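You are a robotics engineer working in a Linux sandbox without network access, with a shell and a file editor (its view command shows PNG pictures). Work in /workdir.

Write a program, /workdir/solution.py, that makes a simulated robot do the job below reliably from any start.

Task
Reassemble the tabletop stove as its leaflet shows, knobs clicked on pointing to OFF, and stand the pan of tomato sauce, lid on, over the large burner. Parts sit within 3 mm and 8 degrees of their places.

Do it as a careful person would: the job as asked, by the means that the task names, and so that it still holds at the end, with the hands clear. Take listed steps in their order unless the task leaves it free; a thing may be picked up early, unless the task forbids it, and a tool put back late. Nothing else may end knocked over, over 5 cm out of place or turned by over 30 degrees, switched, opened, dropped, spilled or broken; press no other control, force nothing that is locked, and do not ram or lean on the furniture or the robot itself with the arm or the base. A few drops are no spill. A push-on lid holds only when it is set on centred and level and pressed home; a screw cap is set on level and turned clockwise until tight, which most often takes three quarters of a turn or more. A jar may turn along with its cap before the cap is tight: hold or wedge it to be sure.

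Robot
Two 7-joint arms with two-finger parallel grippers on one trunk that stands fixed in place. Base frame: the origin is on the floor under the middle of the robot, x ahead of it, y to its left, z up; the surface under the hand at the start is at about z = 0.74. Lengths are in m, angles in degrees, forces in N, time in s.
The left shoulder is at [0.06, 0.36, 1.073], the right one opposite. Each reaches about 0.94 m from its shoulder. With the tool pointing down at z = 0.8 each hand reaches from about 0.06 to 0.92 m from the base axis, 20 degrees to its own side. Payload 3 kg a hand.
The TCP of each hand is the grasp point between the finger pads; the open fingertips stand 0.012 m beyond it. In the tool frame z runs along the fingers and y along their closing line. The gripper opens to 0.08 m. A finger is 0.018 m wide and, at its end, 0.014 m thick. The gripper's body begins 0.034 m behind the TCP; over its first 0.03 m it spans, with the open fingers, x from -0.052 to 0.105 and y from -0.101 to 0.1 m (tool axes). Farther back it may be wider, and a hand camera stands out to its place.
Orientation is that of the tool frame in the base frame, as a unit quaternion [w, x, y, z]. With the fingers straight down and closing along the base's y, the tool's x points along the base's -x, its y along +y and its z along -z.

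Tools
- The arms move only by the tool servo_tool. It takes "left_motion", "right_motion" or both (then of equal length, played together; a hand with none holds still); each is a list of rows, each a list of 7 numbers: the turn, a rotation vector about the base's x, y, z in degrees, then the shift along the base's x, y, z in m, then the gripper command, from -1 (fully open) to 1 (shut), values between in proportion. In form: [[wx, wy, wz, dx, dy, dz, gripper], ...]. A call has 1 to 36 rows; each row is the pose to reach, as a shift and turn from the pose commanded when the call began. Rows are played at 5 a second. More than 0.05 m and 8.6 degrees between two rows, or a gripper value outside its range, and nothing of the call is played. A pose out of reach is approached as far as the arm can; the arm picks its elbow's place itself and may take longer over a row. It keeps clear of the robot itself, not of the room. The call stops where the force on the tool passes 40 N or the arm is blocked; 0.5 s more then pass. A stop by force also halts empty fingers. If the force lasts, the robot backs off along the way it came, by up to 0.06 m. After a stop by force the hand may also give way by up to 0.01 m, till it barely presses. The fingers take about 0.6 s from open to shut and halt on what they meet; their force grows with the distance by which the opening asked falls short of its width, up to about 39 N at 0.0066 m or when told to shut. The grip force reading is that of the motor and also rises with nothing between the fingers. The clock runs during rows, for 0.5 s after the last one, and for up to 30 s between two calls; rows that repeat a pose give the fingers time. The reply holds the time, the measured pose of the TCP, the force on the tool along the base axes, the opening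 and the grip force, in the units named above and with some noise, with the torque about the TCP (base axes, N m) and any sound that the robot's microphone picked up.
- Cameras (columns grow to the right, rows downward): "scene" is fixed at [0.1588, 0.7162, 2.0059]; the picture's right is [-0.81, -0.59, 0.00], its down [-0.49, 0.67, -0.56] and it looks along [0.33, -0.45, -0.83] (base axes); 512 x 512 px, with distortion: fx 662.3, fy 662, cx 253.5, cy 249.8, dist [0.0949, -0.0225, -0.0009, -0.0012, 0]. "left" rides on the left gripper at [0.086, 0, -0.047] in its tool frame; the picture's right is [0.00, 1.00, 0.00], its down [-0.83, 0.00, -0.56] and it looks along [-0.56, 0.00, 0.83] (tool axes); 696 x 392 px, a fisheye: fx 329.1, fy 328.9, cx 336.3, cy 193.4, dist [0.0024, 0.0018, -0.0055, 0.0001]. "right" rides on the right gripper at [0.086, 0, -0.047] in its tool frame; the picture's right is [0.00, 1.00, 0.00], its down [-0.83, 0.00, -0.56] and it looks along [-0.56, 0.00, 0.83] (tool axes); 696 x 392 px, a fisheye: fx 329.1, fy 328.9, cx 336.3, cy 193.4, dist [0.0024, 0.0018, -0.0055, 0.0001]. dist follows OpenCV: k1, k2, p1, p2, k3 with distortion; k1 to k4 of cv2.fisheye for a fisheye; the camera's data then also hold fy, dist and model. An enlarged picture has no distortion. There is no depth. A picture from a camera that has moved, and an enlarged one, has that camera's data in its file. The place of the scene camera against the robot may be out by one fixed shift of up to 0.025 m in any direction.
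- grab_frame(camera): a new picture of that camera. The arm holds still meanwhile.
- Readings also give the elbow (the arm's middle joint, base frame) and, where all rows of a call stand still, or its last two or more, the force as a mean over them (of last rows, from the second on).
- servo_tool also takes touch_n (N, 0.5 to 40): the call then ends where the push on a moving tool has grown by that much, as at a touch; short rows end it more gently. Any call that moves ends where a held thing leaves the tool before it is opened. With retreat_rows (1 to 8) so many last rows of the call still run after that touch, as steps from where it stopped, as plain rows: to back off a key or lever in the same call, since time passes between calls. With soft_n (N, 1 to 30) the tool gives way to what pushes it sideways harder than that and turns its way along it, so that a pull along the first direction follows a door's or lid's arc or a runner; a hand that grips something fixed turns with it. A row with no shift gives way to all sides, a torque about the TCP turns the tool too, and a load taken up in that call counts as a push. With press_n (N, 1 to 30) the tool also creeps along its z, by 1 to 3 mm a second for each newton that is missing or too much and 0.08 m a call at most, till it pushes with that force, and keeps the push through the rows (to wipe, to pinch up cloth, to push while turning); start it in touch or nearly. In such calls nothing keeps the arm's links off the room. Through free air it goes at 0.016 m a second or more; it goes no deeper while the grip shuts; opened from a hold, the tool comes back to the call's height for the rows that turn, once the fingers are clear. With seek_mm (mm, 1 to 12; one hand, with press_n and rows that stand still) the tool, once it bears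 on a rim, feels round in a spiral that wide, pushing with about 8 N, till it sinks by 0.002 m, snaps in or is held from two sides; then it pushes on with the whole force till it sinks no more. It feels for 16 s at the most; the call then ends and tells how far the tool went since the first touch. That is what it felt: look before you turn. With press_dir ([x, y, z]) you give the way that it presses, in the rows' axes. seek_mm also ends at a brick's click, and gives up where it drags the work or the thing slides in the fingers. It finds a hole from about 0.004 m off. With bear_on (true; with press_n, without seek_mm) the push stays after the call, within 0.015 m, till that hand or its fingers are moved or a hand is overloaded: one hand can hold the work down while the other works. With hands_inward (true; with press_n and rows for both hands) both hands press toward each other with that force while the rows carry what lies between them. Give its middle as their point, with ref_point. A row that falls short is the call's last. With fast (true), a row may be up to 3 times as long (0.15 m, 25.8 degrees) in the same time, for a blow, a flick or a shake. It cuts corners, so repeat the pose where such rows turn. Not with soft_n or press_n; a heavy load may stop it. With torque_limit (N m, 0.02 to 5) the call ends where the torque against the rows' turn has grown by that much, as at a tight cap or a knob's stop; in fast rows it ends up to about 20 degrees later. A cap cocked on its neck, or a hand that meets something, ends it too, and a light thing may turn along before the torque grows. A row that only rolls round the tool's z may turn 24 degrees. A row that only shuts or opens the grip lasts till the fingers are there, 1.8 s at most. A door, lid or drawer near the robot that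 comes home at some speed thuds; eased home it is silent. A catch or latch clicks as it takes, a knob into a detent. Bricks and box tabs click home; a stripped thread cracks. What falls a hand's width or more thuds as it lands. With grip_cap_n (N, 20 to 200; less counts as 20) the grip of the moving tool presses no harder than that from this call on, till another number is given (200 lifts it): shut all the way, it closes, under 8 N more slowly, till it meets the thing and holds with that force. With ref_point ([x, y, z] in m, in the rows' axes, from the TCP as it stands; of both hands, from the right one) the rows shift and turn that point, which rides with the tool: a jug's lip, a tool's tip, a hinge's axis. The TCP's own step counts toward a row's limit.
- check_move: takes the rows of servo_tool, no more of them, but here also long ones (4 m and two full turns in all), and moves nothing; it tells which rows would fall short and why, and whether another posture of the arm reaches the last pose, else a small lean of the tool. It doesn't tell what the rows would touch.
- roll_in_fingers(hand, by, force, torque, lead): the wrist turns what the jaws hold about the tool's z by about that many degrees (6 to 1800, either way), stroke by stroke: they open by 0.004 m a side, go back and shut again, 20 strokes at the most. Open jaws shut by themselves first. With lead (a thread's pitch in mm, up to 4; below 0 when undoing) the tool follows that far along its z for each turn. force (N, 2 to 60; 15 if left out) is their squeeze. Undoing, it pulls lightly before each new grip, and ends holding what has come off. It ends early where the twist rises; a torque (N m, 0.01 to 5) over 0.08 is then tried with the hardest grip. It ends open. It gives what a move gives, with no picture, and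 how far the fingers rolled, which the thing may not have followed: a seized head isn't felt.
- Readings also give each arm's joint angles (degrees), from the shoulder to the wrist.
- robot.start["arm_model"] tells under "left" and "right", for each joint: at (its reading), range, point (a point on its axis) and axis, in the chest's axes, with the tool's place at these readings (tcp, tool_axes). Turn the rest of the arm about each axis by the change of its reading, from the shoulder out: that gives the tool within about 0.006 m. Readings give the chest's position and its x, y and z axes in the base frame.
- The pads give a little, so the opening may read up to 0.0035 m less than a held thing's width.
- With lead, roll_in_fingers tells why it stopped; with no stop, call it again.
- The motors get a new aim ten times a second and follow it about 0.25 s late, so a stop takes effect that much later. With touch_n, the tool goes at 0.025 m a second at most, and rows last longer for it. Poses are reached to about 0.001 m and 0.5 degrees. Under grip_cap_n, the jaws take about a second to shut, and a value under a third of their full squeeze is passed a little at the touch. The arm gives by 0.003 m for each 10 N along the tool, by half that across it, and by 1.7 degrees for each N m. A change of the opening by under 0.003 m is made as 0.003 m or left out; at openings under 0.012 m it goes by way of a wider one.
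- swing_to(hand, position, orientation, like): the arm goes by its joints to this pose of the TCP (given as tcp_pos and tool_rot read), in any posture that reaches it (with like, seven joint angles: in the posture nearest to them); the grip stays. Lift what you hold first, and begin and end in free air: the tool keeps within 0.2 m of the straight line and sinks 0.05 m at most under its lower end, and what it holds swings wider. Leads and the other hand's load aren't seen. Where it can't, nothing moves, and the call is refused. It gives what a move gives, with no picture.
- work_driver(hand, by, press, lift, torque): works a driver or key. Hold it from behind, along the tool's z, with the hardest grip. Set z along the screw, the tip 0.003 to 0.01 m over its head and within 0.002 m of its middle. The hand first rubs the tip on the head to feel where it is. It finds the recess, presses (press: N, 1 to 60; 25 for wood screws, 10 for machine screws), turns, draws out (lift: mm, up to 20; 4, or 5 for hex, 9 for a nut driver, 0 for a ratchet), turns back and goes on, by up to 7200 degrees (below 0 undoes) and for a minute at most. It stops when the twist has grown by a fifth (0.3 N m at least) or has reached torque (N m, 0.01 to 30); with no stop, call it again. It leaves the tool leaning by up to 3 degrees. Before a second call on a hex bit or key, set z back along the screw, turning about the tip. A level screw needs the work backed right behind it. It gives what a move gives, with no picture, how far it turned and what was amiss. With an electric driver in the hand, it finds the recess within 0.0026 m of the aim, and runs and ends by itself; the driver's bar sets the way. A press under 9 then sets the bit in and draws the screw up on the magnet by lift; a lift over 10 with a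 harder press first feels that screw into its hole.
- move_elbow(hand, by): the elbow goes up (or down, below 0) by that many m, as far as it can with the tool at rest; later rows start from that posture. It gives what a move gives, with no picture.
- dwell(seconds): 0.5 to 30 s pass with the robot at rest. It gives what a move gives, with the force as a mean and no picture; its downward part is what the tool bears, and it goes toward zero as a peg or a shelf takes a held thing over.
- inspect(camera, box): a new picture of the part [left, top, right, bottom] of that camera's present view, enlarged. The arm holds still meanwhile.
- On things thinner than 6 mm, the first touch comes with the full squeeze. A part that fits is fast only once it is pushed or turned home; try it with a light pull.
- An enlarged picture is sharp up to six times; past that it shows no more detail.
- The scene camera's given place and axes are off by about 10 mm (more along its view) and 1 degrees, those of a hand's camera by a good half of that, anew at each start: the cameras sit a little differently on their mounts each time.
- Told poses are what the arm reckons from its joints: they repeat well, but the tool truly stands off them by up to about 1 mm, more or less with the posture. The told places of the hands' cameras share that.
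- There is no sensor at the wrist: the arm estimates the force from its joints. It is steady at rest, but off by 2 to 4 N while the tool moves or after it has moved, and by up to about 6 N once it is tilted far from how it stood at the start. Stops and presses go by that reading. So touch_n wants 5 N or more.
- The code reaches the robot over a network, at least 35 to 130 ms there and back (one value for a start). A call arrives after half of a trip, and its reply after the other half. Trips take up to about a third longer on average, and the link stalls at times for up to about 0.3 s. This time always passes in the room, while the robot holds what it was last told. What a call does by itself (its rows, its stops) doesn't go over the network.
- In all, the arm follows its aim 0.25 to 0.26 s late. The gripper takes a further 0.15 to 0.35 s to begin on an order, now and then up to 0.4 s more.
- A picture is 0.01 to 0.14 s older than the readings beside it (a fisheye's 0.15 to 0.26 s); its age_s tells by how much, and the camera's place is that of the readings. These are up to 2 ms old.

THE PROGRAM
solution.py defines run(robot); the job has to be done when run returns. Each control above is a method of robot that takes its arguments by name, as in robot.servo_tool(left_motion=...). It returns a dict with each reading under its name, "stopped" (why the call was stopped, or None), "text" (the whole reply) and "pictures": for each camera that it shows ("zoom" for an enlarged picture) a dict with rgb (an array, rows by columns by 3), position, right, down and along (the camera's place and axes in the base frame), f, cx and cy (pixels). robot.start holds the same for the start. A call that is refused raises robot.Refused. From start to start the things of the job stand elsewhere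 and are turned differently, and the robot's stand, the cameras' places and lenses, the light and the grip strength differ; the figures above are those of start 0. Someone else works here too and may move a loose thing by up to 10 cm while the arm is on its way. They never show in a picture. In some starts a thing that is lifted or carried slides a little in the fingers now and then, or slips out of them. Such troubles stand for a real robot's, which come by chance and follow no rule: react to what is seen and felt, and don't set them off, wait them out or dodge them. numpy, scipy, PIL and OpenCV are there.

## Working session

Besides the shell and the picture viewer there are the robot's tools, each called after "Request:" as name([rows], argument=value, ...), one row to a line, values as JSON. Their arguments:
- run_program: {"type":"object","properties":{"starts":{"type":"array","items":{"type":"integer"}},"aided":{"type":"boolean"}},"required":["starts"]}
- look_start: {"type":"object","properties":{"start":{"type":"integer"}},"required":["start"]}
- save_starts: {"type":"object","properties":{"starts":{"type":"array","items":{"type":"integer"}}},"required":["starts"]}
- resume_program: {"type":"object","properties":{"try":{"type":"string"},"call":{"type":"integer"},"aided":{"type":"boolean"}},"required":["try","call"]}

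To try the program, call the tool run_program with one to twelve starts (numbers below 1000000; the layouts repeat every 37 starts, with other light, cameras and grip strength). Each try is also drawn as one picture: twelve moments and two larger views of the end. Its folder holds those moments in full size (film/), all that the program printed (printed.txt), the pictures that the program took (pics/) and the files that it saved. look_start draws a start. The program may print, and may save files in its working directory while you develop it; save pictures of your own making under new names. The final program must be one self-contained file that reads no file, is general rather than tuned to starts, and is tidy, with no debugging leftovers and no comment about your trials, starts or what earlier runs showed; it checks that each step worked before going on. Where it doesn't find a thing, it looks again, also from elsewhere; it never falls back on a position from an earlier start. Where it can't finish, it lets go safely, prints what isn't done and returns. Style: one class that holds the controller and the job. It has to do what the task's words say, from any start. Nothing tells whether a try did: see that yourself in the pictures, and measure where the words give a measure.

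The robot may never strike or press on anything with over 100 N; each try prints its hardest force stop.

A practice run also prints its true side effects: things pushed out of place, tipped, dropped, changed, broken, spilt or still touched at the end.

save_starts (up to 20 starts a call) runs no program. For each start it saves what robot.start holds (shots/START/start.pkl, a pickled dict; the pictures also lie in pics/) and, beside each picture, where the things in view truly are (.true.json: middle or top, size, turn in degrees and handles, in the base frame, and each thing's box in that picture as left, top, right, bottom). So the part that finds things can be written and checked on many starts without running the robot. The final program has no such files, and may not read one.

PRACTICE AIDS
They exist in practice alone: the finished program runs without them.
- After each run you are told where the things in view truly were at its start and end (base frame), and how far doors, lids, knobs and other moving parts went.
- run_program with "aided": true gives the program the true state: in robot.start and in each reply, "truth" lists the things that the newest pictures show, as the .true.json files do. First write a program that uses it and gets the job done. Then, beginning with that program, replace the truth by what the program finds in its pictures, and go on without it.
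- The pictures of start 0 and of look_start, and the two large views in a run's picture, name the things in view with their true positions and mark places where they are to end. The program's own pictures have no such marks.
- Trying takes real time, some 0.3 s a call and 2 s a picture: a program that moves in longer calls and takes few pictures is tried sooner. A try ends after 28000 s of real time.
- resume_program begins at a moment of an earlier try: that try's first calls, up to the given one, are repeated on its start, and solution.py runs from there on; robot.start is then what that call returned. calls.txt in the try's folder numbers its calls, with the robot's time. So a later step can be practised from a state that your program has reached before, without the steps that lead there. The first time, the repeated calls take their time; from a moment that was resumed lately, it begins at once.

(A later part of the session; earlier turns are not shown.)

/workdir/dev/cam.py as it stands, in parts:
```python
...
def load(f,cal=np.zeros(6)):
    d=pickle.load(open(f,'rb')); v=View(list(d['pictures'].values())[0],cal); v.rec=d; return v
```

```bash
cd /workdir; cat dev/ba.py dev/shape.py; cat solution.py | tail -80
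```

```text
import sys,glob,warnings; sys.path.insert(0,'dev'); warnings.simplefilter('ignore')
from cam import *
np.set_printoptions(suppress=True,precision=3,linewidth=200)
d='runs/005_start1/'
C=np.array([0.587,-0.126,0.79])
M=np.array([[u,v+b,0] for b in (-0.145,0,0.145) for u,v in ((-0.0565,0),(-0.080,0.023),(-0.100,0.013))])+C
def mark(v,P,rad,red):
    """centroid of a dark mark in a rectified patch"""
    for it in range(3):
        n=60; s=(0.009 if it==0 else rad+0.0022)/n
        gx,gy=np.meshgrid(np.arange(-n,n+1)*s,np.arange(-n,n+1)*s)
        uv=v.project(P+np.stack([gx,gy,0*gx],-1)).astype(np.float32)
        if uv.min()<1 or uv[...,0].max()>v.rgb.shape[1]-2 or uv[...,1].max()>v.rgb.shape[0]-2:
            if it: return None
        im=cv2.remap(v.rgb.astype(np.float32),uv[...,0],uv[...,1],cv2.INTER_LINEAR)
        g=im[...,1]; rr=np.hypot(gx,gy)
        if it==0:
            sc=(im[...,0]-im[...,1])/np.median(g) if red else -g/np.median(g)
            sg=rad/1.5/s
            sc=cv2.GaussianBlur(sc,(0,0),sg)-cv2.GaussianBlur(sc,(0,0),2*sg)
            i=np.unravel_index(sc.argmax(),sc.shape); P=P+[gx[i],gy[i],0]; continue
        ring=(rr>rad+0.001)&(rr<rad+0.002); b=np.median(g[ring]); lo=np.median(g[rr<rad*0.3])
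        if lo>0.62*b or np.percentile(g[ring],5)<0.8*b: return None
        w=np.clip(((b-g)/(b-lo)-0.25)/0.5,0,1)*(rr<rad+0.001)
        P=P+[(w*gx).sum()/w.sum(),(w*gy).sum()/w.sum(),0]
    return v.project(P),w.sum()*s*s
for h in ['right','left']:
  for kind in ['cal','calz']:
    V=[load(f) for f in sorted(glob.glob(d+f'{kind}_{h}_*.pkl'),key=lambda s:int(s.split('_')[-1][:-4]))]
    cal=np.zeros(6); X=M.copy()
    for rnd in range(2):
        obs=[]
        for i,v in enumerate(V):
            v.set(cal)
            for j,P in enumerate(X):
                m=mark(v,P,[0.005,0.0037,0.0018][j%3],j%3==0)
                if m is not None: obs.append((i,j,m[0],m[1]))
        def res(x):
            X=x[6:33].reshape(9,3); E=x[33:].reshape(-1,6); out=[]
            for i,v in enumerate(V): v.set(x[:6]+E[i]*[1,1,1,1,1,1])
            for i,j,uv,a in obs: out.append((V[i].project(X[j])-uv)/0.15)
            return np.concatenate(out+[(E/([3e-4]*3+[7e-4]*3)).ravel()])
        x0=np.r_[cal,X.ravel(),np.zeros(6*len(V))]
        r=least_squares(res,x0,loss='soft_l1',x_scale=1e-3); cal=r.x[:6]; X=r.x[6:33].reshape(9,3)
    E=r.x[33:].reshape(-1,6)
    print(h,kind,len(obs),'cal',cal[:3]*1000,np.degrees(cal[3:]),'rms px',np.median(abs(r.fun[:2*len(obs)]))*0.15*1.48)
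    print(((X-C)*1000).T); print('area',[np.median([o[3] for o in obs if o[1]%3==k])*1e6 for k in range(3)])
    print('pose err',E[:,:3].std(0)*1000,np.degrees(E[:,3:].std(0)))
import sys; sys.path.insert(0,'dev')
from cam import *
from types import SimpleNamespace as NS
def rz(a): c,s=np.cos(a),np.sin(a); return np.array([[c,-s,0],[s,c,0],[0,0,1.]])
def ring(r,z0,z1,bore=0.,top=None,at=(0,0),inner=False,n=48):
    return NS(kind='ring',r=r,top=r if top is None else top,bore=bore,z=(z0,z1),at=np.array([*at,0.]),R=np.eye(3),inner=inner,n=n)
def bar(x,y,z,turn=0.,inner=False,n=6):
    return NS(kind='bar',x=x,y=y,z=z,at=np.zeros(3),R=rz(turn),inner=inner,n=n)
def slab(o,d,lim):
    a,b=(lim[0]-o)/d,(lim[1]-o)/d
    return np.minimum(a,b),np.maximum(a,b)
def cyl(o,d,r):
    a=(d[:,:2]**2).sum(1); b=d[:,:2]@o[:2]; q=b*b-a*(o[:2]@o[:2]-r*r); w=np.sqrt(np.maximum(q,0))
    return np.where(q>0,(-b-w)/a,np.inf),np.where(q>0,(-b+w)/a,-np.inf)
def first_hit(solids,eye,P):
    d0=P-eye; d0/=np.linalg.norm(d0,axis=1,keepdims=True); best=np.full(len(P),np.inf)
    for s in solids:
        o=(eye-s.at)@s.R; d=d0@s.R+1e-12
        sp=[slab(o[2],d[:,2],s.z)]+([slab(o[0],d[:,0],s.x),slab(o[1],d[:,1],s.y)] if s.kind=='bar' else [cyl(o,d,min(s.r,s.top))])
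        a=np.max([x[0] for x in sp],0); b=np.min([x[1] for x in sp],0)
        if s.kind=='ring' and s.bore:
            c,e=cyl(o,d,s.bore); a=np.where((a>c)&(a<e),e,a)
        best=np.minimum(best,np.where((a<b)&(a>0),a,np.inf))
    return best
def edges(solids,eye):
    P,T,I=[],[],[]
    for s in solids:
        p,t=[],[]
        if s.kind=='ring':
            a=(np.arange(s.n)+.5)*2*np.pi/s.n; u=np.c_[np.cos(a),np.sin(a),0*a]
            for r,z in [(s.r,s.z[0]),(s.top,s.z[1])]+([(s.bore,s.z[0]),(s.bore,s.z[1])] if s.bore else []):
                p.append(u*r+[0,0,z]); t.append(u[:,[1,0,2]]*[-1,1,0])
            o=(eye-s.at)@s.R; k=(np.arange(6)+.5)[:,None]/6
            for sg in (-1,1):
                b=np.arctan2(o[1],o[0])+sg*np.arccos(min(1,s.r/np.hypot(o[0],o[1])))
                lo=np.array([s.r*np.cos(b),s.r*np.sin(b),s.z[0]]); hi=np.array([s.top*np.cos(b),s.top*np.sin(b),s.z[1]])
                p.append(lo+k*(hi-lo)); t.append(np.tile((hi-lo)/np.linalg.norm(hi-lo),(6,1)))
        else:
            L=[s.x,s.y,s.z]
            for i in range(3):
                k=(np.arange(s.n)+.5)/s.n
                for a in L[(i+1)%3]:
                    for b in L[(i+2)%3]:
                        q=np.zeros((s.n,3)); q[:,i]=L[i][0]+k*(L[i][1]-L[i][0]); q[:,(i+1)%3]=a; q[:,(i+2)%3]=b
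                        p.append(q); t.append(np.tile(np.eye(3)[i],(s.n,1)))
        p=np.vstack(p); P.append(p@s.R.T+s.at); T.append(np.vstack(t)@s.R.T); I.append(np.full(len(p),s.inner))
    return np.vstack(P),np.vstack(T),np.concatenate(I)
def outline(solids,eye):
    P,T,I=edges(solids,eye); d=np.linalg.norm(P-eye,axis=1)
    N=np.cross(T,P-eye); N/=np.linalg.norm(N,axis=1,keepdims=True)
    seen=first_hit(solids,eye,P)>d-4e-4
    a=np.isinf(first_hit(solids,eye,P+4e-4*N)); b=np.isinf(first_hit(solids,eye,P-4e-4*N))
    N[b]*=-1
    return P,N,seen&((a|b)|I),a|b
def shapefit(make,par,free,views,show=None,rng=(0.004,0.002,0.001,0.001,0.0006)):
    """par: dict in mm / deg with x,y,z,yaw"""
    def world(par,v):
        R=rz(np.radians(par['yaw'])); t=np.array([par['x'],par['y'],par['z']])/1000
        return make(NS(**{k:x/1000 for k,x in par.items()})),R,t,(v.o-t)@R
    for it,L in enumerate(rng):
        obs=[]
        for v in views:
            S,R,t,eye=world(par,v); P,N,ok,sil=outline(S,eye)
            P=P@R.T+t; N=N@R.T; uv=v.project(P); n=(v.project(P+1e-4*N)-uv); sc=np.linalg.norm(n,axis=1)/1e-4; n/=np.linalg.norm(n,axis=1,keepdims=True)
            ts=np.arange(-int(L*sc.mean()),int(L*sc.mean())+1)
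            if not hasattr(v,'sm'): v.sm=cv2.GaussianBlur(v.rgb.astype(np.float32),(0,0),1.0)
            q=(uv[:,None]+ts[None,:,None]*n[:,None]).astype(np.float32)
            ok&=(q.min((1,2))>1)&(q.max((1,2))<694)
            pr=cv2.remap(v.sm,q[...,0],q[...,1],cv2.INTER_LINEAR)
            g=np.linalg.norm(np.gradient(pr,axis=1),axis=2)
            i=np.clip((g*np.exp(-0.7*(ts/ts[-1])**2)).argmax(1),1,len(ts)-2); k=np.arange(len(i))
            den=g[k,i-1]-2*g[k,i]+g[k,i+1]; off=np.clip(0.5*(g[k,i-1]-g[k,i+1])/np.minimum(den,-1e-6),-1,1)
            ok&=(g[k,i]>1.5)&(i>1)&(i<len(ts)-2)
            obs.append((ok,uv+(ts[i]+off)[:,None]*n,n,sc))
        names=free if it>1 else [f for f in free if f in ('x','y','yaw')]
        def res(x):
            p=dict(par,**dict(zip(names,x))); out=[]
            for v,(ok,e,n,sc) in zip(views,obs):
                S,R,t,eye=world(p,v); P=edges(S,eye)[0]@R.T+t
                out.append((((v.project(P)-e)*n).sum(1)/sc*1000)[ok])
            return np.concatenate(out+[0.05*(x-x0)])
        x0=np.array([par[k] for k in names],float)
        r=least_squares(res,x0,loss='cauchy',f_scale=L*150,diff_step=None); par=dict(par,**dict(zip(names,r.x)))
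    print({k:round(float(par[k]),2) for k in free},'med',np.median(abs(r.fun)).round(3),len(r.fun))
    ims=[]
    for v,(ok,e,n,sc) in zip(views,obs):
        S,R,t,eye=world(par,v); P,N,vis,sil=outline(S,eye); im=((v.rgb[...,::-1]/255.)**0.7*255).astype(np.uint8).copy()
        for p in v.project(P@R.T+t)[vis]: cv2.circle(im,tuple(int(round(x*8)) for x in p),12,(0,255,0),-1,cv2.LINE_AA,3)
        ims.append(im[::-1,::-1])
    return par,ims
        if g is not None: s.g[h]=g
        w=Rot.from_matrix(R@R0.T).as_rotvec(degrees=True); d=p-p0
        n=int(max(1,np.ceil(np.linalg.norm(d)/step),np.ceil(np.linalg.norm(w)/8)))
        rows=[[*(w*k/n),*(d*k/n),s.g[h]] for k in range(1,n+1)]
        rows+= [rows[-1]]*hold
        rows=[[float(x) for x in r] for r in rows]
        r=s.upd(s.r.servo_tool(**{h+'_motion':rows},**kw))
        if r['stopped']: print('STOP',r['stopped'])
        return r
    def save(s,name,r):
        pickle.dump(r,open(name+'.pkl','wb'))
        for c,p in r.get('pictures',{}).items():
            cv2.imwrite(f'{name}_{c}.png',p['rgb'][...,::-1])
    def campose(s,h):
        p,R=s.pose(h)
        c,sn=0.8267,0.5626
        return p+R@np.array([0.086,0,-0.047]), R@np.array([[0,1,0],[-c,0,-sn],[-sn,0,c]]).T
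    def zoom(s,h,P,rad,name):
        o,Rc=s.campose(h); q=Rc.T@(np.array(P)-o); d=np.linalg.norm(q)
        th=np.arccos(q[2]/d); u=q[:2]/max(1e-9,np.linalg.norm(q[:2]))*th*329.1+[336.3,193.4]
        r=rad/d*329
        box=[max(0,u[0]-r),max(0,u[1]-r),min(696,u[0]+r),min(392,u[1]+r)]
        try:
            x=s.r.inspect(camera=h,box=[int(v) for v in box])
        except s.r.Refused as e:
            print('refused',name,box,e); return
        x['pose']=s.pose(h); x.pop('truth',None); s.save(name,x)
    def frame(s,h,name):
        x=s.r.grab_frame(camera=h); x['pose']=s.pose(h); s.save(name,x); return x
    def view(s,h,P,dist,yaw=0,pitch=0,off=0):
        """camera looks at P (off degrees from its axis toward the picture's top)"""
        R=down(yaw,pitch); a=np.radians(34.2-off)
        d=R@np.array([-np.sin(a),0,np.cos(a)])
        p=np.array(P)-d*dist-R@np.array([0.086,0,-0.047])
        r=s.move(h,p,R,hold=2)
        e=np.linalg.norm(s.pose(h)[0]-p)
        if e>0.003: print('short',e,P,yaw,pitch)
    def go(s,h,p,yaw,pitch=0,g=None,hold=4,**kw):
        if not hasattr(s,'ang'): s.ang={'left':np.zeros(2),'right':np.zeros(2)}
        p0,R0=s.pose(h); a0=s.ang[h]; a1=np.array([yaw,pitch],float); d=np.array(p)-p0
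        if g is not None: s.g[h]=g
        n=int(max(1,np.ceil(np.linalg.norm(d)/0.045),np.ceil(np.linalg.norm(a1-a0)/8)))
        rows=[[*Rot.from_matrix(down(*(a0+(a1-a0)*k/n))@R0.T).as_rotvec(degrees=True),*(d*k/n),s.g[h]] for k in range(1,n+1)]
        rows+=[rows[-1]]*hold
        r=s.upd(s.r.servo_tool(**{h+'_motion':[[float(x) for x in r] for r in rows]},**kw)); s.ang[h]=a1
        p1,R1=s.pose(h)
        if r["stopped"] or np.linalg.norm(p1-p)>0.002 or getattr(s,"verbose",0): print(h,"go",np.round(p,4),yaw,pitch,"err",np.round((p1-p)*1000,1),r[h+"_joint angles"],"F",r[h+"_contact_force"],"gap",r[h+"_finger_gap"],r[h+"_grip_force"],r["stopped"])
        return r
    def see(s,h,P,dist,yaw=0,pitch=0,off=0):
        R=down(yaw,pitch); a=np.radians(34.2-off)
        d=R@np.array([-np.sin(a),0,np.cos(a)])
        return s.go(h,np.array(P)-d*dist-R@np.array([0.086,0,-0.047]),yaw,pitch)
def run(robot):
    b=B(robot); h='right'
    b.go('left',[0.4,0.5,1.05],0)
    def rel(d,g=None,hold=2,n=1,**kw):
        if g is not None: b.g[h]=g/0.04*-1+1
        rows=[[0,0,0,*[float(x)*k/n for x in d],b.g[h]] for k in range(1,n+1)]; rows+=[rows[-1]]*hold
        p0=b.pose(h)[0]; t0=b.st['time_s']
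        r=b.upd(robot.servo_tool(**{h+'_motion':rows},**kw))
        extra={k:v for k,v in r.items() if not k.startswith(('left','right','chest','text','truth','pictures','time_s')) and v is not None}
        print('rel',np.round(np.array(d)*1000,2),g,kw,'->',np.round((b.pose(h)[0]-p0)*1000,1),b.pose(h)[0],r[h+'_tool_rot'],'F',r[h+'_contact_force'],'gap',r[h+'_finger_gap'],r[h+'_grip_force'],'t',round(r['time_s']-t0,1),extra)
        return r
    b.go(h,[0.552,-0.3896,0.82],42)
    for d in ([0,0,0],[0,0,0],[0.0003,0,0],[0.0003,0,0],[0.0003,0,0],[-0.0003,0,0],[-0.0003,0,0],[-0.0003,0,0],[0,0.0005,0],[0,-0.0005,0]): rel(d,0.03)
    b.go(h,[0.552,-0.3896,0.766],42); b.frame(h,'k0'); b.zoom(h,[0.552,-0.3896,0.755],0.03,'k1')
    rel([0,0,0],0,hold=0); b.zoom(h,[0.552,-0.3896,0.755],0.03,'k2'); p0=b.pose(h)[0]; off=np.array([0.5519,-0.3896,0])-p0
    b.go(h,[0.552,-0.3896,0.86],42)
    S=np.array([0.5139,-0.2720,0.84])
    b.go(h,S+[0,0,0.02],0.45);b.go(h,S,0.45); b.frame(h,'k3'); b.zoom(h,S-[0,0,0.025],0.04,'k4')
    rel(S-[0,0,0.008]-b.pose(h)[0]); rel((S-b.pose(h)[0])*[1,1,0])
    for k in range(9): 
        r=rel([0,0,-0.003],touch_n=25)
        if r['stopped'] or r[h+'_contact_force'][2]>25: break
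    print(r['text'])
    rel([0,0,0]); rel([0,0,0],0.025,hold=0); rel([0,0,0.04],n=2); b.zoom(h,S-[0,0,0.035],0.04,'k5')
    b.go(h,[0.45,-0.2,0.9],0); b.go(h,[0.42,-0.2,0.77],0,g=1)
    rel([0,0,-0.025],n=5,touch_n=6); rel([0,0,0]); rel([0,0,0.03])
    b.go(h,[0.45,-0.2,0.9],0)
    print('done')
```

View /workdir/start0/pics/000_scene.png

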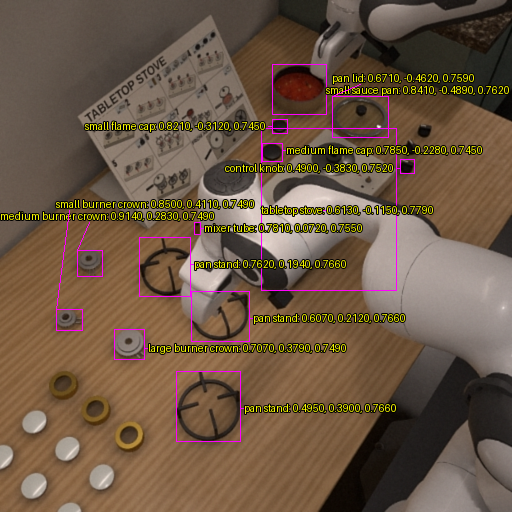

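```bash
cd /workdir; ls runs/00*/ | head -200 | tr '\n' ' '; cat dev/mont.py; cat dev/geo1.py | head -60; python3 dev/mont.py view/a.png 2 1 start0/pics/000_left.png start0/pics/000_right.png shots/5/pics/000_left.png shots/5/pics/000_right.png
```

```text
runs/003_start0/: calls.txt film film.png knobs.pkl knobs_right.png leaf.pkl leaf_right.png leafz0.pkl leafz0_zoom.png leafz1.pkl leafz1_zoom.png leafz2.pkl leafz2_zoom.png leafz3.pkl leafz3_zoom.png leafz4.pkl leafz4_zoom.png pics printed.txt solution.py stove.pkl stove_right.png  runs/004_start0/: burner0_a.pkl burner0_a_zoom.png burner0_b.pkl burner0_b_zoom.png burner1_a.pkl burner1_a_zoom.png burner1_b.pkl burner1_b_zoom.png burner1_c.pkl burner1_c_zoom.png burner1_d.pkl burner1_d_zoom.png burner2_a.pkl burner2_a_zoom.png burner2_b.pkl burner2_b_zoom.png calls.txt cap_a.pkl cap_a_zoom.png cap_b.pkl cap_b_zoom.png crown_a.pkl crown_a_zoom.png crown_b.pkl crown_b_zoom.png crown_c.pkl crown_c_zoom.png film film.png knob_b.pkl knob_b_zoom.png knob_c.pkl knob_c_zoom.png lid_a.pkl lid_a_zoom.png lid_b.pkl lid_b_zoom.png pan_a.pkl pan_a_zoom.png pan_b.pkl pan_b_zoom.png pics printed.txt solution.py spindle0_a.pkl spindle0_a_zoom.png spindle0_b.pkl spindle0_b_zoom.png spindle1_a.pkl spindle1_a_zoom.png spindle1_b.pkl spindle1_b_zoom.png spindle1_c.pkl spindle1_c_zoom.png spindle1_d.pkl spindle1_d_zoom.png spindle2_a.pkl spindle2_a_zoom.png spindle2_b.pkl spindle2_b_zoom.png stand_a.pkl stand_a_zoom.png stand_b.pkl stand_b_zoom.png stand_c.pkl stand_c_zoom.png tube_a.pkl tube_a_zoom.png  runs/005_start1/: cal_left_0.pkl cal_left_0_left.png cal_left_1.pkl cal_left_1_left.png cal_left_2.pkl cal_left_2_left.png cal_left_3.pkl cal_left_3_left.png cal_left_4.pkl cal_left_4_left.png cal_left_5.pkl cal_left_5_left.png cal_left_6.pkl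 cal_left_6_left.png cal_left_7.pkl cal_left_7_left.png cal_left_8.pkl cal_left_8_left.png cal_left_9.pkl cal_left_9_left.png cal_right_0.pkl cal_right_0_right.png cal_right_1.pkl cal_right_10.pkl cal_right_10_right.png cal_right_11.pkl cal_right_11_right.png cal_right_1_right.png cal_right_2.pkl cal_right_2_right.png cal_right_3.pkl cal_right_3_right.png cal_right_4.pkl cal_right_4_right.png cal_right_5.pkl cal_right_5_right.png cal_right_6.pkl cal_right_6_right.png cal_right_7.pkl cal_right_7_right.png cal_right_8.pkl cal_right_8_right.png cal_right_9.pkl cal_right_9_right.png calls.txt calz_left_0.pkl calz_left_0_zoom.png calz_left_1.pkl calz_left_1_zoom.png calz_left_2.pkl calz_left_2_zoom.png calz_left_3.pkl calz_left_3_zoom.png calz_left_4.pkl calz_left_4_zoom.png calz_left_5.pkl calz_left_5_zoom.png calz_left_6.pkl calz_left_6_zoom.png calz_left_7.pkl calz_left_7_zoom.png calz_left_8.pkl calz_left_8_zoom.png calz_left_9.pkl calz_left_9_zoom.png calz_right_0.pkl calz_right_0_zoom.png calz_right_1.pkl calz_right_10.pkl calz_right_10_zoom.png calz_right_11.pkl calz_right_11_zoom.png calz_right_1_zoom.png calz_right_2.pkl calz_right_2_zoom.png calz_right_3.pkl calz_right_3_zoom.png calz_right_4.pkl calz_right_4_zoom.png calz_right_5.pkl calz_right_5_zoom.png calz_right_6.pkl calz_right_6_zoom.png calz_right_7.pkl calz_right_7_zoom.png calz_right_8.pkl calz_right_8_zoom.png calz_right_9.pkl calz_right_9_zoom.png film film.png hand0.pkl hand0_zoom.png hand1.pkl hand1_zoom.png hand2.pkl hand2_zoom.png pics printed.txt shut.pkl shut_left.png solution.py  runs/006_start1/: burner0_0.pkl import sys,cv2,numpy as np
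def mont(ims,cols,scale=1.0):
    ims=[cv2.resize(i,None,fx=scale,fy=scale,interpolation=cv2.INTER_AREA if scale<1 else cv2.INTER_CUBIC) if scale!=1 else i for i in ims]
    h=max(i.shape[0] for i in ims);w=max(i.shape[1] for i in ims)
    rows=(len(ims)+cols-1)//cols
    o=np.zeros((rows*h,cols*w,3),np.uint8)
    for k,i in enumerate(ims):
        r,c=divmod(k,cols); o[r*h:r*h+i.shape[0],c*w:c*w+i.shape[1]]=i
    return o
if __name__=='__main__':
    out,cols,scale=sys.argv[1],int(sys.argv[2]),float(sys.argv[3])
    ims=[]
    for f in sys.argv[4:]:
        i=cv2.imread(f); cv2.putText(i,f[-28:],(3,12),0,0.4,(0,255,255),1); ims.append(i)
    cv2.imwrite(out,mont(ims,cols,scale))
import sys,glob; sys.path.insert(0,'dev')
from shape import *
from mont import mont
CAL={h:np.r_[np.array(c[:3])/1000,np.radians(c[3:])] for h,c in (('right',[-2.391,7.9,5.333,-0.083,0.559,0.184]),('left',[-0.601,1.324,5.445,0.327,0.12,0.464]))}
def V(n,h): return [load(f,CAL[h]) for f in sorted(glob.glob(f'runs/006_start1/{n}_?.pkl'))]
out=[]
def burner(p): return [ring(p.rt,0,p.ht,inner=True),ring(p.rb,p.ht,p.hb,bore=p.rh,inner=True),ring(p.rp,p.ht,p.hp,at=(-p.dp,0),inner=True,n=12)]
def spindle(p): return [ring(p.rw,0,p.hw,inner=True),ring(p.rs,p.hw,p.hs,inner=True,n=24),ring(p.rs,p.hs,p.hs2,top=p.rs2,inner=True,n=24)]
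def tube(p): return [ring(p.r,0,p.h,bore=p.b,inner=True)]
def crown(p): return [ring(p.r,0,p.h,bore=p.b,inner=True),ring(p.r1,p.h,p.h2,top=p.r2,bore=p.b,inner=True)]+[bar((-p.r-p.fl,-p.r+0.001),tuple(sorted((s*p.f0,s*p.f1))),(p.z0,p.z1),inner=True) for s in (-1,1)]
if __name__=='__main__':
  for k,(y,rb) in enumerate([(-145,17),(0,22),(145,27)]):
    p,ims=shapefit(burner,dict(x=612,y=-126+y,z=790,yaw=0.45,rt=50,ht=2,rb=rb,hb=15,rh=7.5,rp=2.3,hp=28,dp=rb+8),'x y yaw rt ht rb hb rh rp hp dp'.split(),V(f'burner{k}','right'))
    if k==1: out+=ims
  p,ims=shapefit(spindle,dict(x=513,y=-126.7,z=790,yaw=0,rw=7,hw=2,rs=3,hs=14,hs2=16,rs2=2),'x y rw hw rs hs hs2 rs2'.split(),V('spindle','right')); out+=ims[:1]
  p,ims=shapefit(tube,dict(x=782,y=76,z=741,yaw=0,r=7,h=30,b=4.7),'x y z r h b'.split(),V('tube','left')); out+=ims[1:]
  for n,x,y,yaw,r in (('large',714,334,16,30),('medium',905,330,-35,25),('small',739,434,36,20)):
    c,s=np.cos(np.radians(yaw)),np.sin(np.radians(yaw))
    p,ims=shapefit(crown,dict(x=x+4.5*c,y=y+4.5*s,z=741,yaw=yaw,r=r,h=14,b=7.6,r1=r-7,r2=r-8,h2=19,fl=9,f0=3.2,f1=6.2,z0=1,z1=7),'x y z yaw r h b r1 r2 h2 fl f0 f1 z0 z1'.split(),V('crown_'+n,'left')); out+=ims[-1:]
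  cv2.imwrite('view/a.png',mont(out,4,0.6))
```

View /workdir/view/a.png

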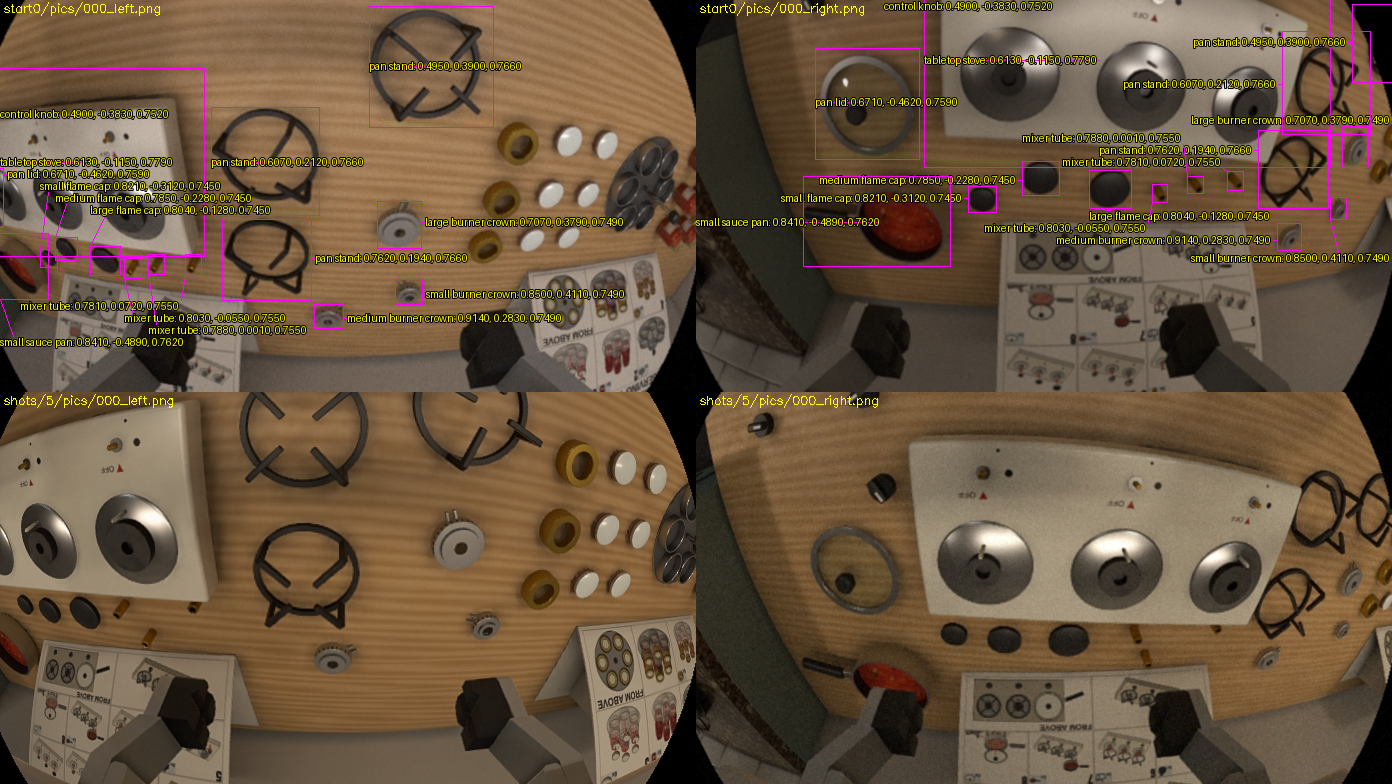

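```bash
cd /workdir; d=runs/004_start0; python3 dev/mont.py view/a.png 4 0.55 $d/burner1_a_zoom.png $d/burner1_c_zoom.png $d/crown_a_zoom.png $d/crown_c_zoom.png $d/cap_b_zoom.png $d/tube_a_zoom.png $d/knob_b_zoom.png $d/spindle1_b_zoom.png $d/stand_b_zoom.png $d/lid_b_zoom.png $d/pan_b_zoom.png runs/007_start1/k4_zoom.png; python3 dev/mont.py view/b.png 3 0.7 runs/003_start0/leafz*_zoom.png; ls runs/006_start1/*.pkl | tr '\n' ' '
```

```text
runs/006_start1/burner0_0.pkl runs/006_start1/burner0_1.pkl runs/006_start1/burner1_0.pkl runs/006_start1/burner1_1.pkl runs/006_start1/burner1_2.pkl runs/006_start1/burner2_0.pkl runs/006_start1/burner2_1.pkl runs/006_start1/cap_large_0.pkl runs/006_start1/cap_large_1.pkl runs/006_start1/cap_medium_0.pkl runs/006_start1/cap_medium_1.pkl runs/006_start1/cap_small_0.pkl runs/006_start1/cap_small_1.pkl runs/006_start1/counter.pkl runs/006_start1/crown_large_0.pkl runs/006_start1/crown_large_1.pkl runs/006_start1/crown_large_2.pkl runs/006_start1/crown_medium_0.pkl runs/006_start1/crown_medium_1.pkl runs/006_start1/crown_small_0.pkl runs/006_start1/crown_small_1.pkl runs/006_start1/crown_small_2.pkl runs/006_start1/knob_0.pkl runs/006_start1/knob_1.pkl runs/006_start1/knob_2.pkl runs/006_start1/knob_3.pkl runs/006_start1/leaf0.pkl runs/006_start1/leaf1.pkl runs/006_start1/lid_0.pkl runs/006_start1/lid_1.pkl runs/006_start1/pan_0.pkl runs/006_start1/pan_1.pkl runs/006_start1/pan_2.pkl runs/006_start1/spindle_0.pkl runs/006_start1/spindle_1.pkl runs/006_start1/spindle_2.pkl runs/006_start1/stand_0.pkl runs/006_start1/stand_1.pkl runs/006_start1/stand_2.pkl runs/006_start1/tube_0.pkl runs/006_start1/tube_1.pkl 
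```

View /workdir/view/a.png

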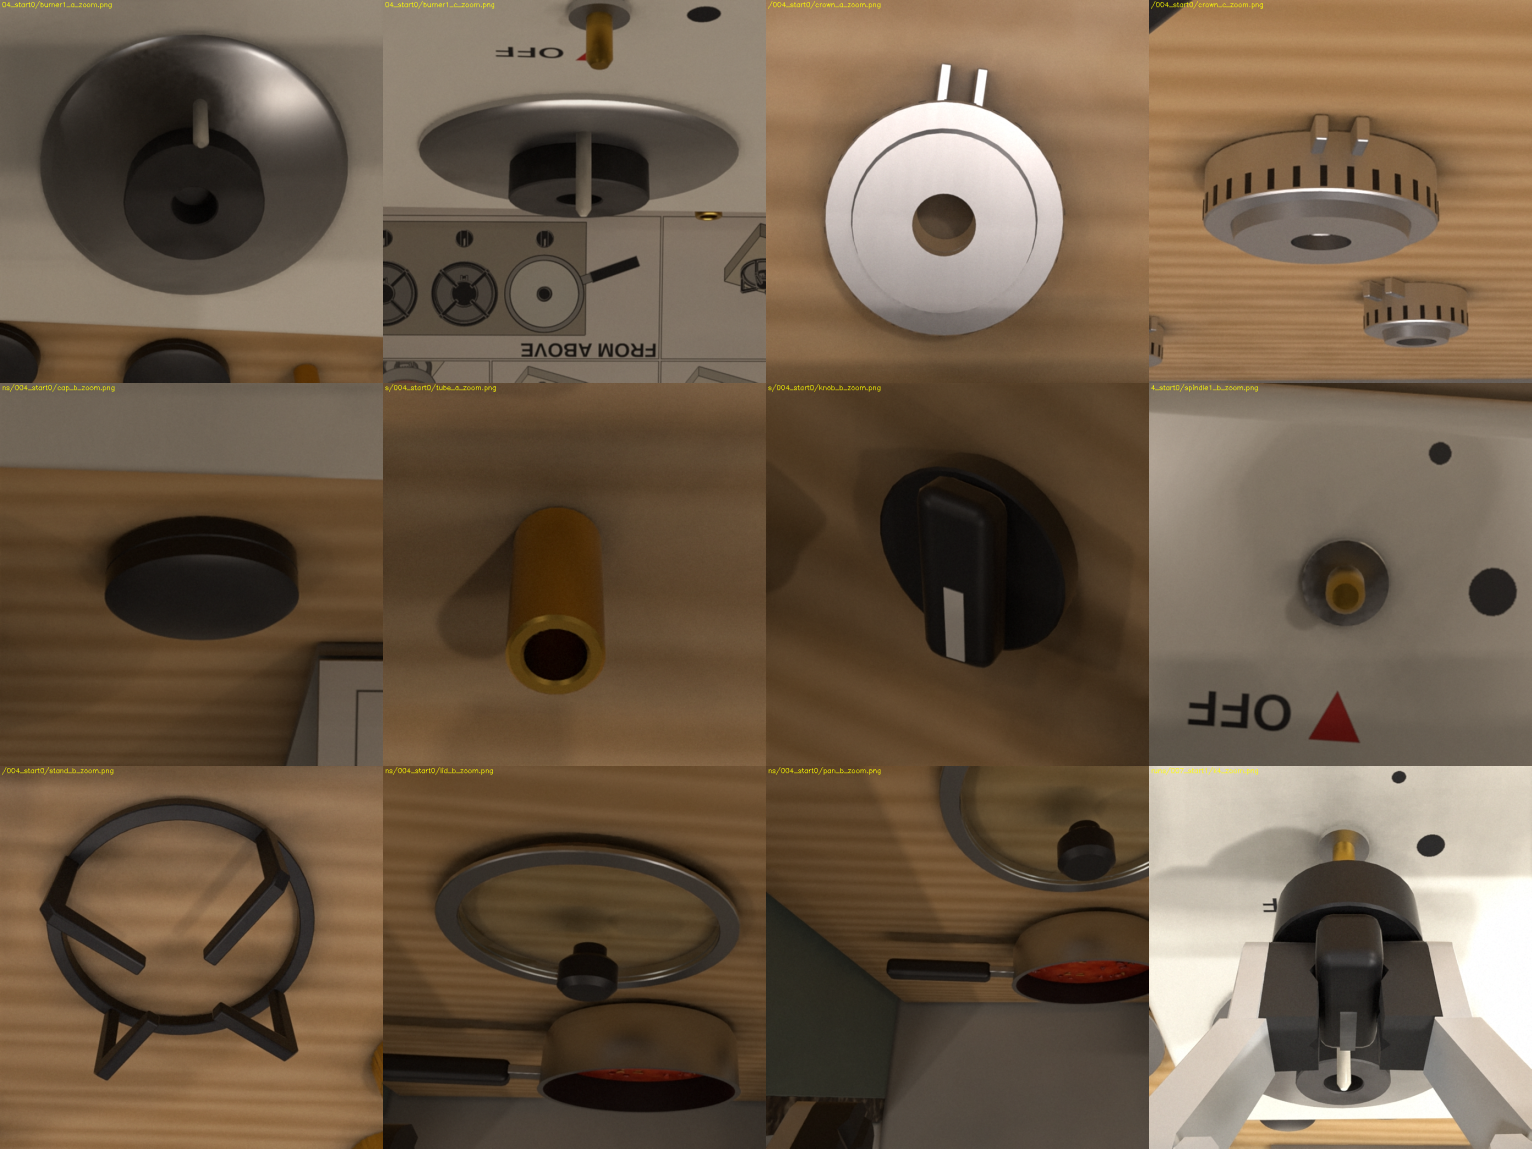

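View /workdir/view/b.png

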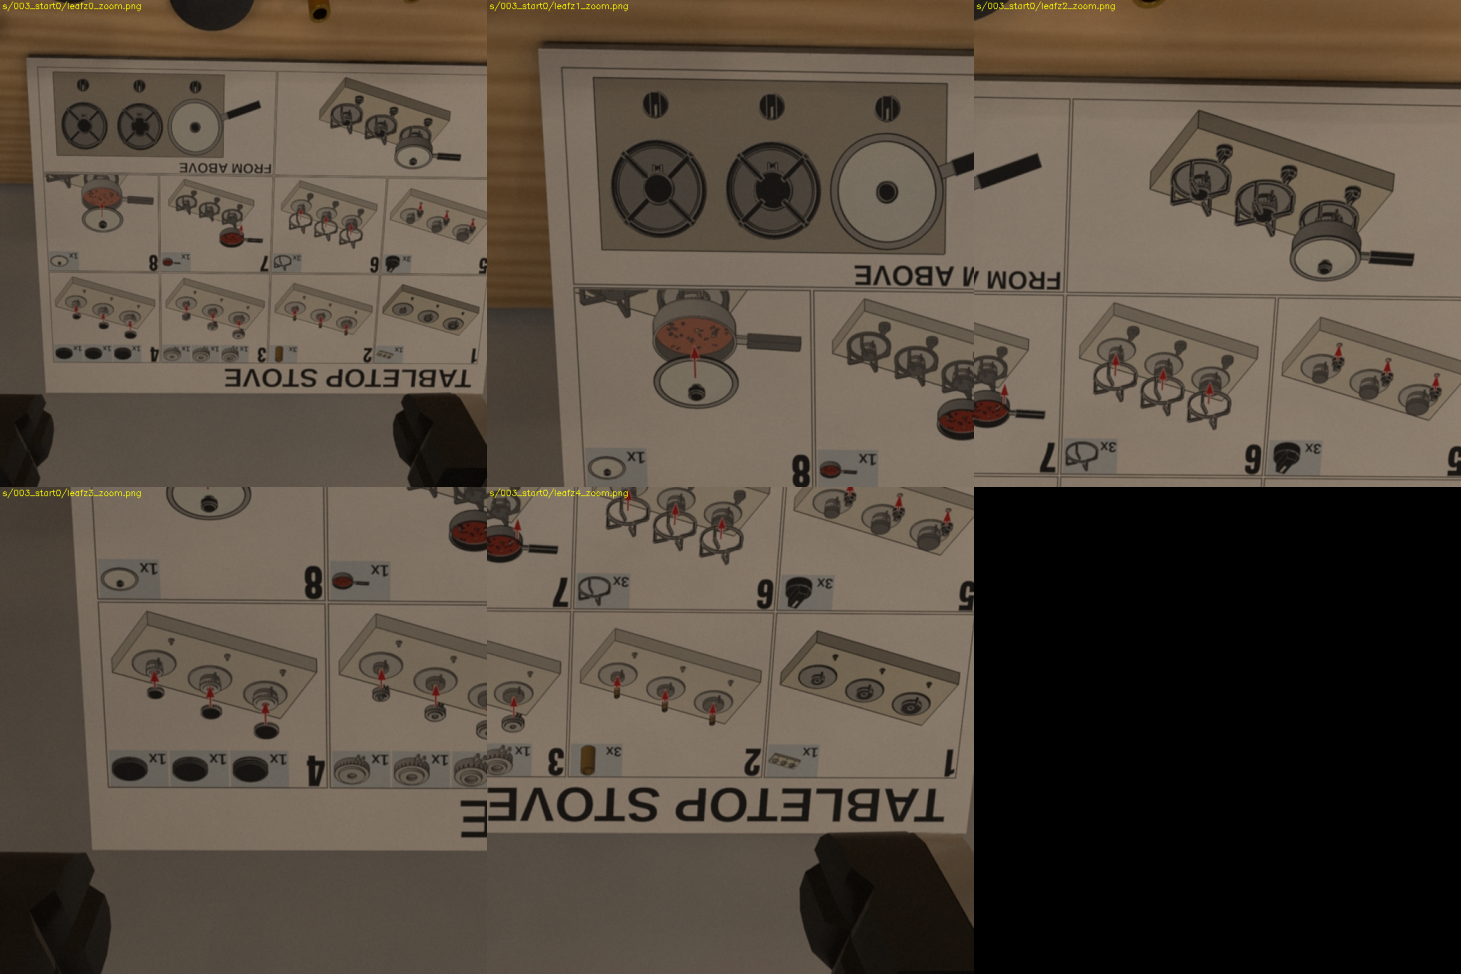

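```bash
cd /workdir; cat > dev/truth.py <<'E'
import json,glob,pickle,numpy as np
def truth(n):
    out={}
    for f in glob.glob(f'shots/{n}/pics/*.true.json'):
        d=json.load(open(f))
        d=d if isinstance(d,list) else d.get('things',d)
        for t in d: out[(t['name'],tuple(t.get('middle',t.get('top'))))]=t
    return list(out.values())
E
cat shots/0/pics/000_right.true.json | head -c 2500; echo; python3 - <<'E'
import pickle,numpy as np
np.set_printoptions(suppress=True,precision=3,linewidth=200)
S=[pickle.load(open(f'/workdir/shots/{n}/start.pkl','rb')) for n in range(37)]
for k in ['left_tcp_pos','right_tcp_pos','left_tool_rot','right_tool_rot','chest position','left_joint angles']:
    a=np.array([s[k] for s in S]); print(k,a.min(0),a.max(0))
print(S[0].keys()); print(S[0]['arm_model'])
E
head -30 runs/007_start1/calls.txt; ls runs/007_start1/pics
```

```text
{"time_s": 0.0, "things": [{"name": "tabletop stove", "centre": [0.613, -0.115, 0.779], "size": [0.44, 0.21, 0.079], "yaw": -94.0, "tilt": 0, "foot_top_z": [0.74, 0.819], "box": [228, -48, 634, 167]}, {"name": "mixer tube", "centre": [0.781, 0.072, 0.755], "size": [0.014, 0.014, 0.03], "yaw": -96.0, "tilt": 0, "foot_top_z": [0.74, 0.77], "box": [531, 171, 547, 190]}, {"name": "large burner crown", "centre": [0.707, 0.379, 0.749], "size": [0.06, 0.069, 0.019], "yaw": -98.0, "tilt": 0, "foot_top_z": [0.74, 0.759], "box": [646, 126, 672, 167]}, {"name": "large flame cap", "centre": [0.804, -0.128, 0.745], "size": [0.06, 0.06, 0.01], "yaw": -94.0, "tilt": 0, "foot_top_z": [0.74, 0.75], "box": [393, 170, 435, 208]}, {"name": "pan stand", "centre": [0.607, 0.212, 0.766], "size": [0.121, 0.121, 0.052], "yaw": -79.0, "tilt": 0, "foot_top_z": [0.74, 0.792], "box": [586, 31, 674, 134]}, {"name": "mixer tube",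 "centre": [0.803, -0.055, 0.755], "size": [0.014, 0.014, 0.03], "yaw": -60.0, "tilt": 0, "foot_top_z": [0.74, 0.77], "box": [456, 184, 471, 202]}, {"name": "medium burner crown", "centre": [0.914, 0.283, 0.749], "size": [0.05, 0.059, 0.019], "yaw": -129.0, "tilt": 0, "foot_top_z": [0.74, 0.759], "box": [581, 223, 605, 250]}, {"name": "medium flame cap", "centre": [0.785, -0.228, 0.745], "size": [0.05, 0.05, 0.01], "yaw": -79.0, "tilt": 0, "foot_top_z": [0.74, 0.75], "box": [326, 161, 363, 195]}, {"name": "pan stand", "centre": [0.762, 0.194, 0.766], "size": [0.121, 0.121, 0.052], "yaw": -84.0, "tilt": 0, "foot_top_z": [0.74, 0.792], "box": [562, 130, 632, 208]}, {"name": "mixer tube", "centre": [0.788, 0.001, 0.755], "size": [0.014, 0.014, 0.03], "yaw": -116.0, "tilt": 0, "foot_top_z": [0.74, 0.77], "box": [491, 176, 507, 193]}, {"name": "small burner crown", "centre": [0.85, 0.411, 0.749], "size": [0.04, 0.049, 0.019], "yaw": -57.0, "tilt": 0, "foot_top_z": [0.74, 0.759], "box": [634, 197, 650, 219]}, {"name": "small flame cap", "centre": [0.821, -0.312, 0.745], "size": [0.04, 0.04, 0.01], "yaw": -98.0, "tilt": 0, "foot_top_z": [0.74, 0.75], "box": [272, 186, 300, 212]}, {"name": "pan stand", "centre": [0.495, 0.39, 0.766], "size": [0.121, 0.121, 0.052], "yaw": -82.0, "tilt": 0, "foot_top_z": [0.74, 0.792], "box": [656, 4, 696, 82]}, {"name": "small sauce pan", "centre": [0.841, -0.489, 0.762], "size": [0.251, 0.142, 0.045], "yaw": -96.0, "tilt": 0, "foot_top_z": [0.74, 0.785], "box": [107, 176, 254, 266]}, {"name": "pan lid", "centre": [0.671, -0.462, 0.759],
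left_tcp_pos [0.448 0.176 1.001] [0.627 0.33  1.109]
right_tcp_pos [ 0.481 -0.312  1.001] [ 0.663 -0.139  1.11 ]
left_tool_rot [-0.001 -0.004  1.    -0.002] [0.001 0.002 1.    0.001]
right_tool_rot [-0.001 -0.003  1.    -0.001] [0.001 0.001 1.    0.001]
chest position [-0.    -0.     1.073] [0.    0.    1.073]
left_joint angles [  1.1 -24.7  -0.1 111.3  -0.8  50.5   3.3] [ 16.7   8.4   9.4 147.2   3.9  66.   21.8]
dict_keys(['stopped', 'text', 'time_s', 'left_tcp_pos', 'left_tool_rot', 'left_contact_force', 'left_moment', 'left_finger_gap', 'left_grip_force', 'left_joint angles', 'left_elbow', 'right_tcp_pos', 'right_tool_rot', 'right_contact_force', 'right_moment', 'right_finger_gap', 'right_grip_force', 'right_joint angles', 'right_elbow', 'chest position', 'chest axes', 'pictures', 'arm_model'])
{'left': {'at': [3.63, -14.67, 5.24, 138.06, 1.46, 56.47, 7.86], 'range': [[-164.0, 164.0], [-99.0, 99.0], [-164.0, 164.0], [6.0, 174.0], [-164.0, 164.0], [-33.0, 179.0], [-209.0, 119.0]], 'point': [[0.06, 0.36, 0.0], [0.06, 0.36, 0.0], [-0.0198, 0.3651, 0.3057], [0.059, 0.3525, 0.3265], [0.4211, 0.3005, 0.1837], [0.4211, 0.3005, 0.1837], [0.5085, 0.2886, 0.0768]], 'axis': [[0.0, 0.0, -1.0], [0.0632, 0.998, 0.0], [0.2527, -0.016, -0.9674], [0.1512, 0.9882, 0.0231], [-0.8267, 0.1136, 0.5511], [0.1373, 0.9905, 0.0019], [-0.0017, -0.0017, 1.0]], 'slides': [False, False, False, False, False, False, False], 'tcp': [0.5087, 0.2887, -0.0232], 'tool_axes': [[-1.0, 0.0006, -0.0017], [0.0006, 1.0, 0.0017], [0.0017, 0.0017, -1.0]]}, 'right': {'at': [7.45, 5.68, 4.86, 108.55, -0.51, 65.77, 12.49], 'range': [[-164.0, 164.0], [-99.0, 99.0], [-164.0, 164.0], [6.0, 174.0], [-164.0, 164.0], [-33.0, 179.0], [-209.0, 119.0]], 'point': [[0.06, -0.36, 0.0], [0.06, -0.36, 0.0], [0.091, -0.3559, 0.3144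], [0.1712, -0.3384, 0.3063], [0.5463, -0.256, 0.2241], [0.5463, -0.256, 0.2241], [0.6323, -0.2369, 0.1171]], 'axis': [[0.0, 0.0, 1.0], [-0.1296, 0.9916, 0.0], [0.0982, 0.0128, 0.9951], [-0.2128, 0.9771, 0.0084], [0.8904, 0.1974, -0.4101], [-0.2163, 0.9763, 0.0003], [0.0002, 0.0003, -1.0]], 'slides': [False, False, False, False, False, False, False], 'tcp': [0.6323, -0.2369, 0.0171], 'tool_axes': [[-1.0, 0.0, -0.0002], [0.0, 1.0, 0.0003], [0.0002, 0.0003, -1.0]]}}
1 3.0 s servo_tool
2 5.9 s servo_tool
3 7.5 s servo_tool
4 8.6 s servo_tool
5 9.8 s servo_tool
6 11.0 s servo_tool
7 12.1 s servo_tool
8 13.3 s servo_tool
9 14.4 s servo_tool
10 15.6 s servo_tool
11 16.7 s servo_tool
12 17.9 s servo_tool
13 19.7 s servo_tool
14 19.7 s grab_frame
15 19.8 s inspect
16 21.0 s servo_tool
17 21.0 s inspect
18 23.0 s servo_tool
19 25.6 s servo_tool
20 27.2 s servo_tool
21 27.2 s grab_frame
22 27.3 s inspect
23 28.5 s servo_tool
24 29.6 s servo_tool
25 30.8 s servo_tool
26 31.9 s servo_tool
27 33.1 s servo_tool
28 34.2 s servo_tool
29 35.4 s servo_tool
30 36.6 s servo_tool
000_left.json
000_left.png
000_right.json
000_right.png
000_scene.json
000_scene.png
017_right.json
017_right.png
018_zoom.json
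018_zoom.png
020_zoom.json
020_zoom.png
025_right.json
025_right.png
026_zoom.json
026_zoom.png
043_zoom.json
043_zoom.png
```

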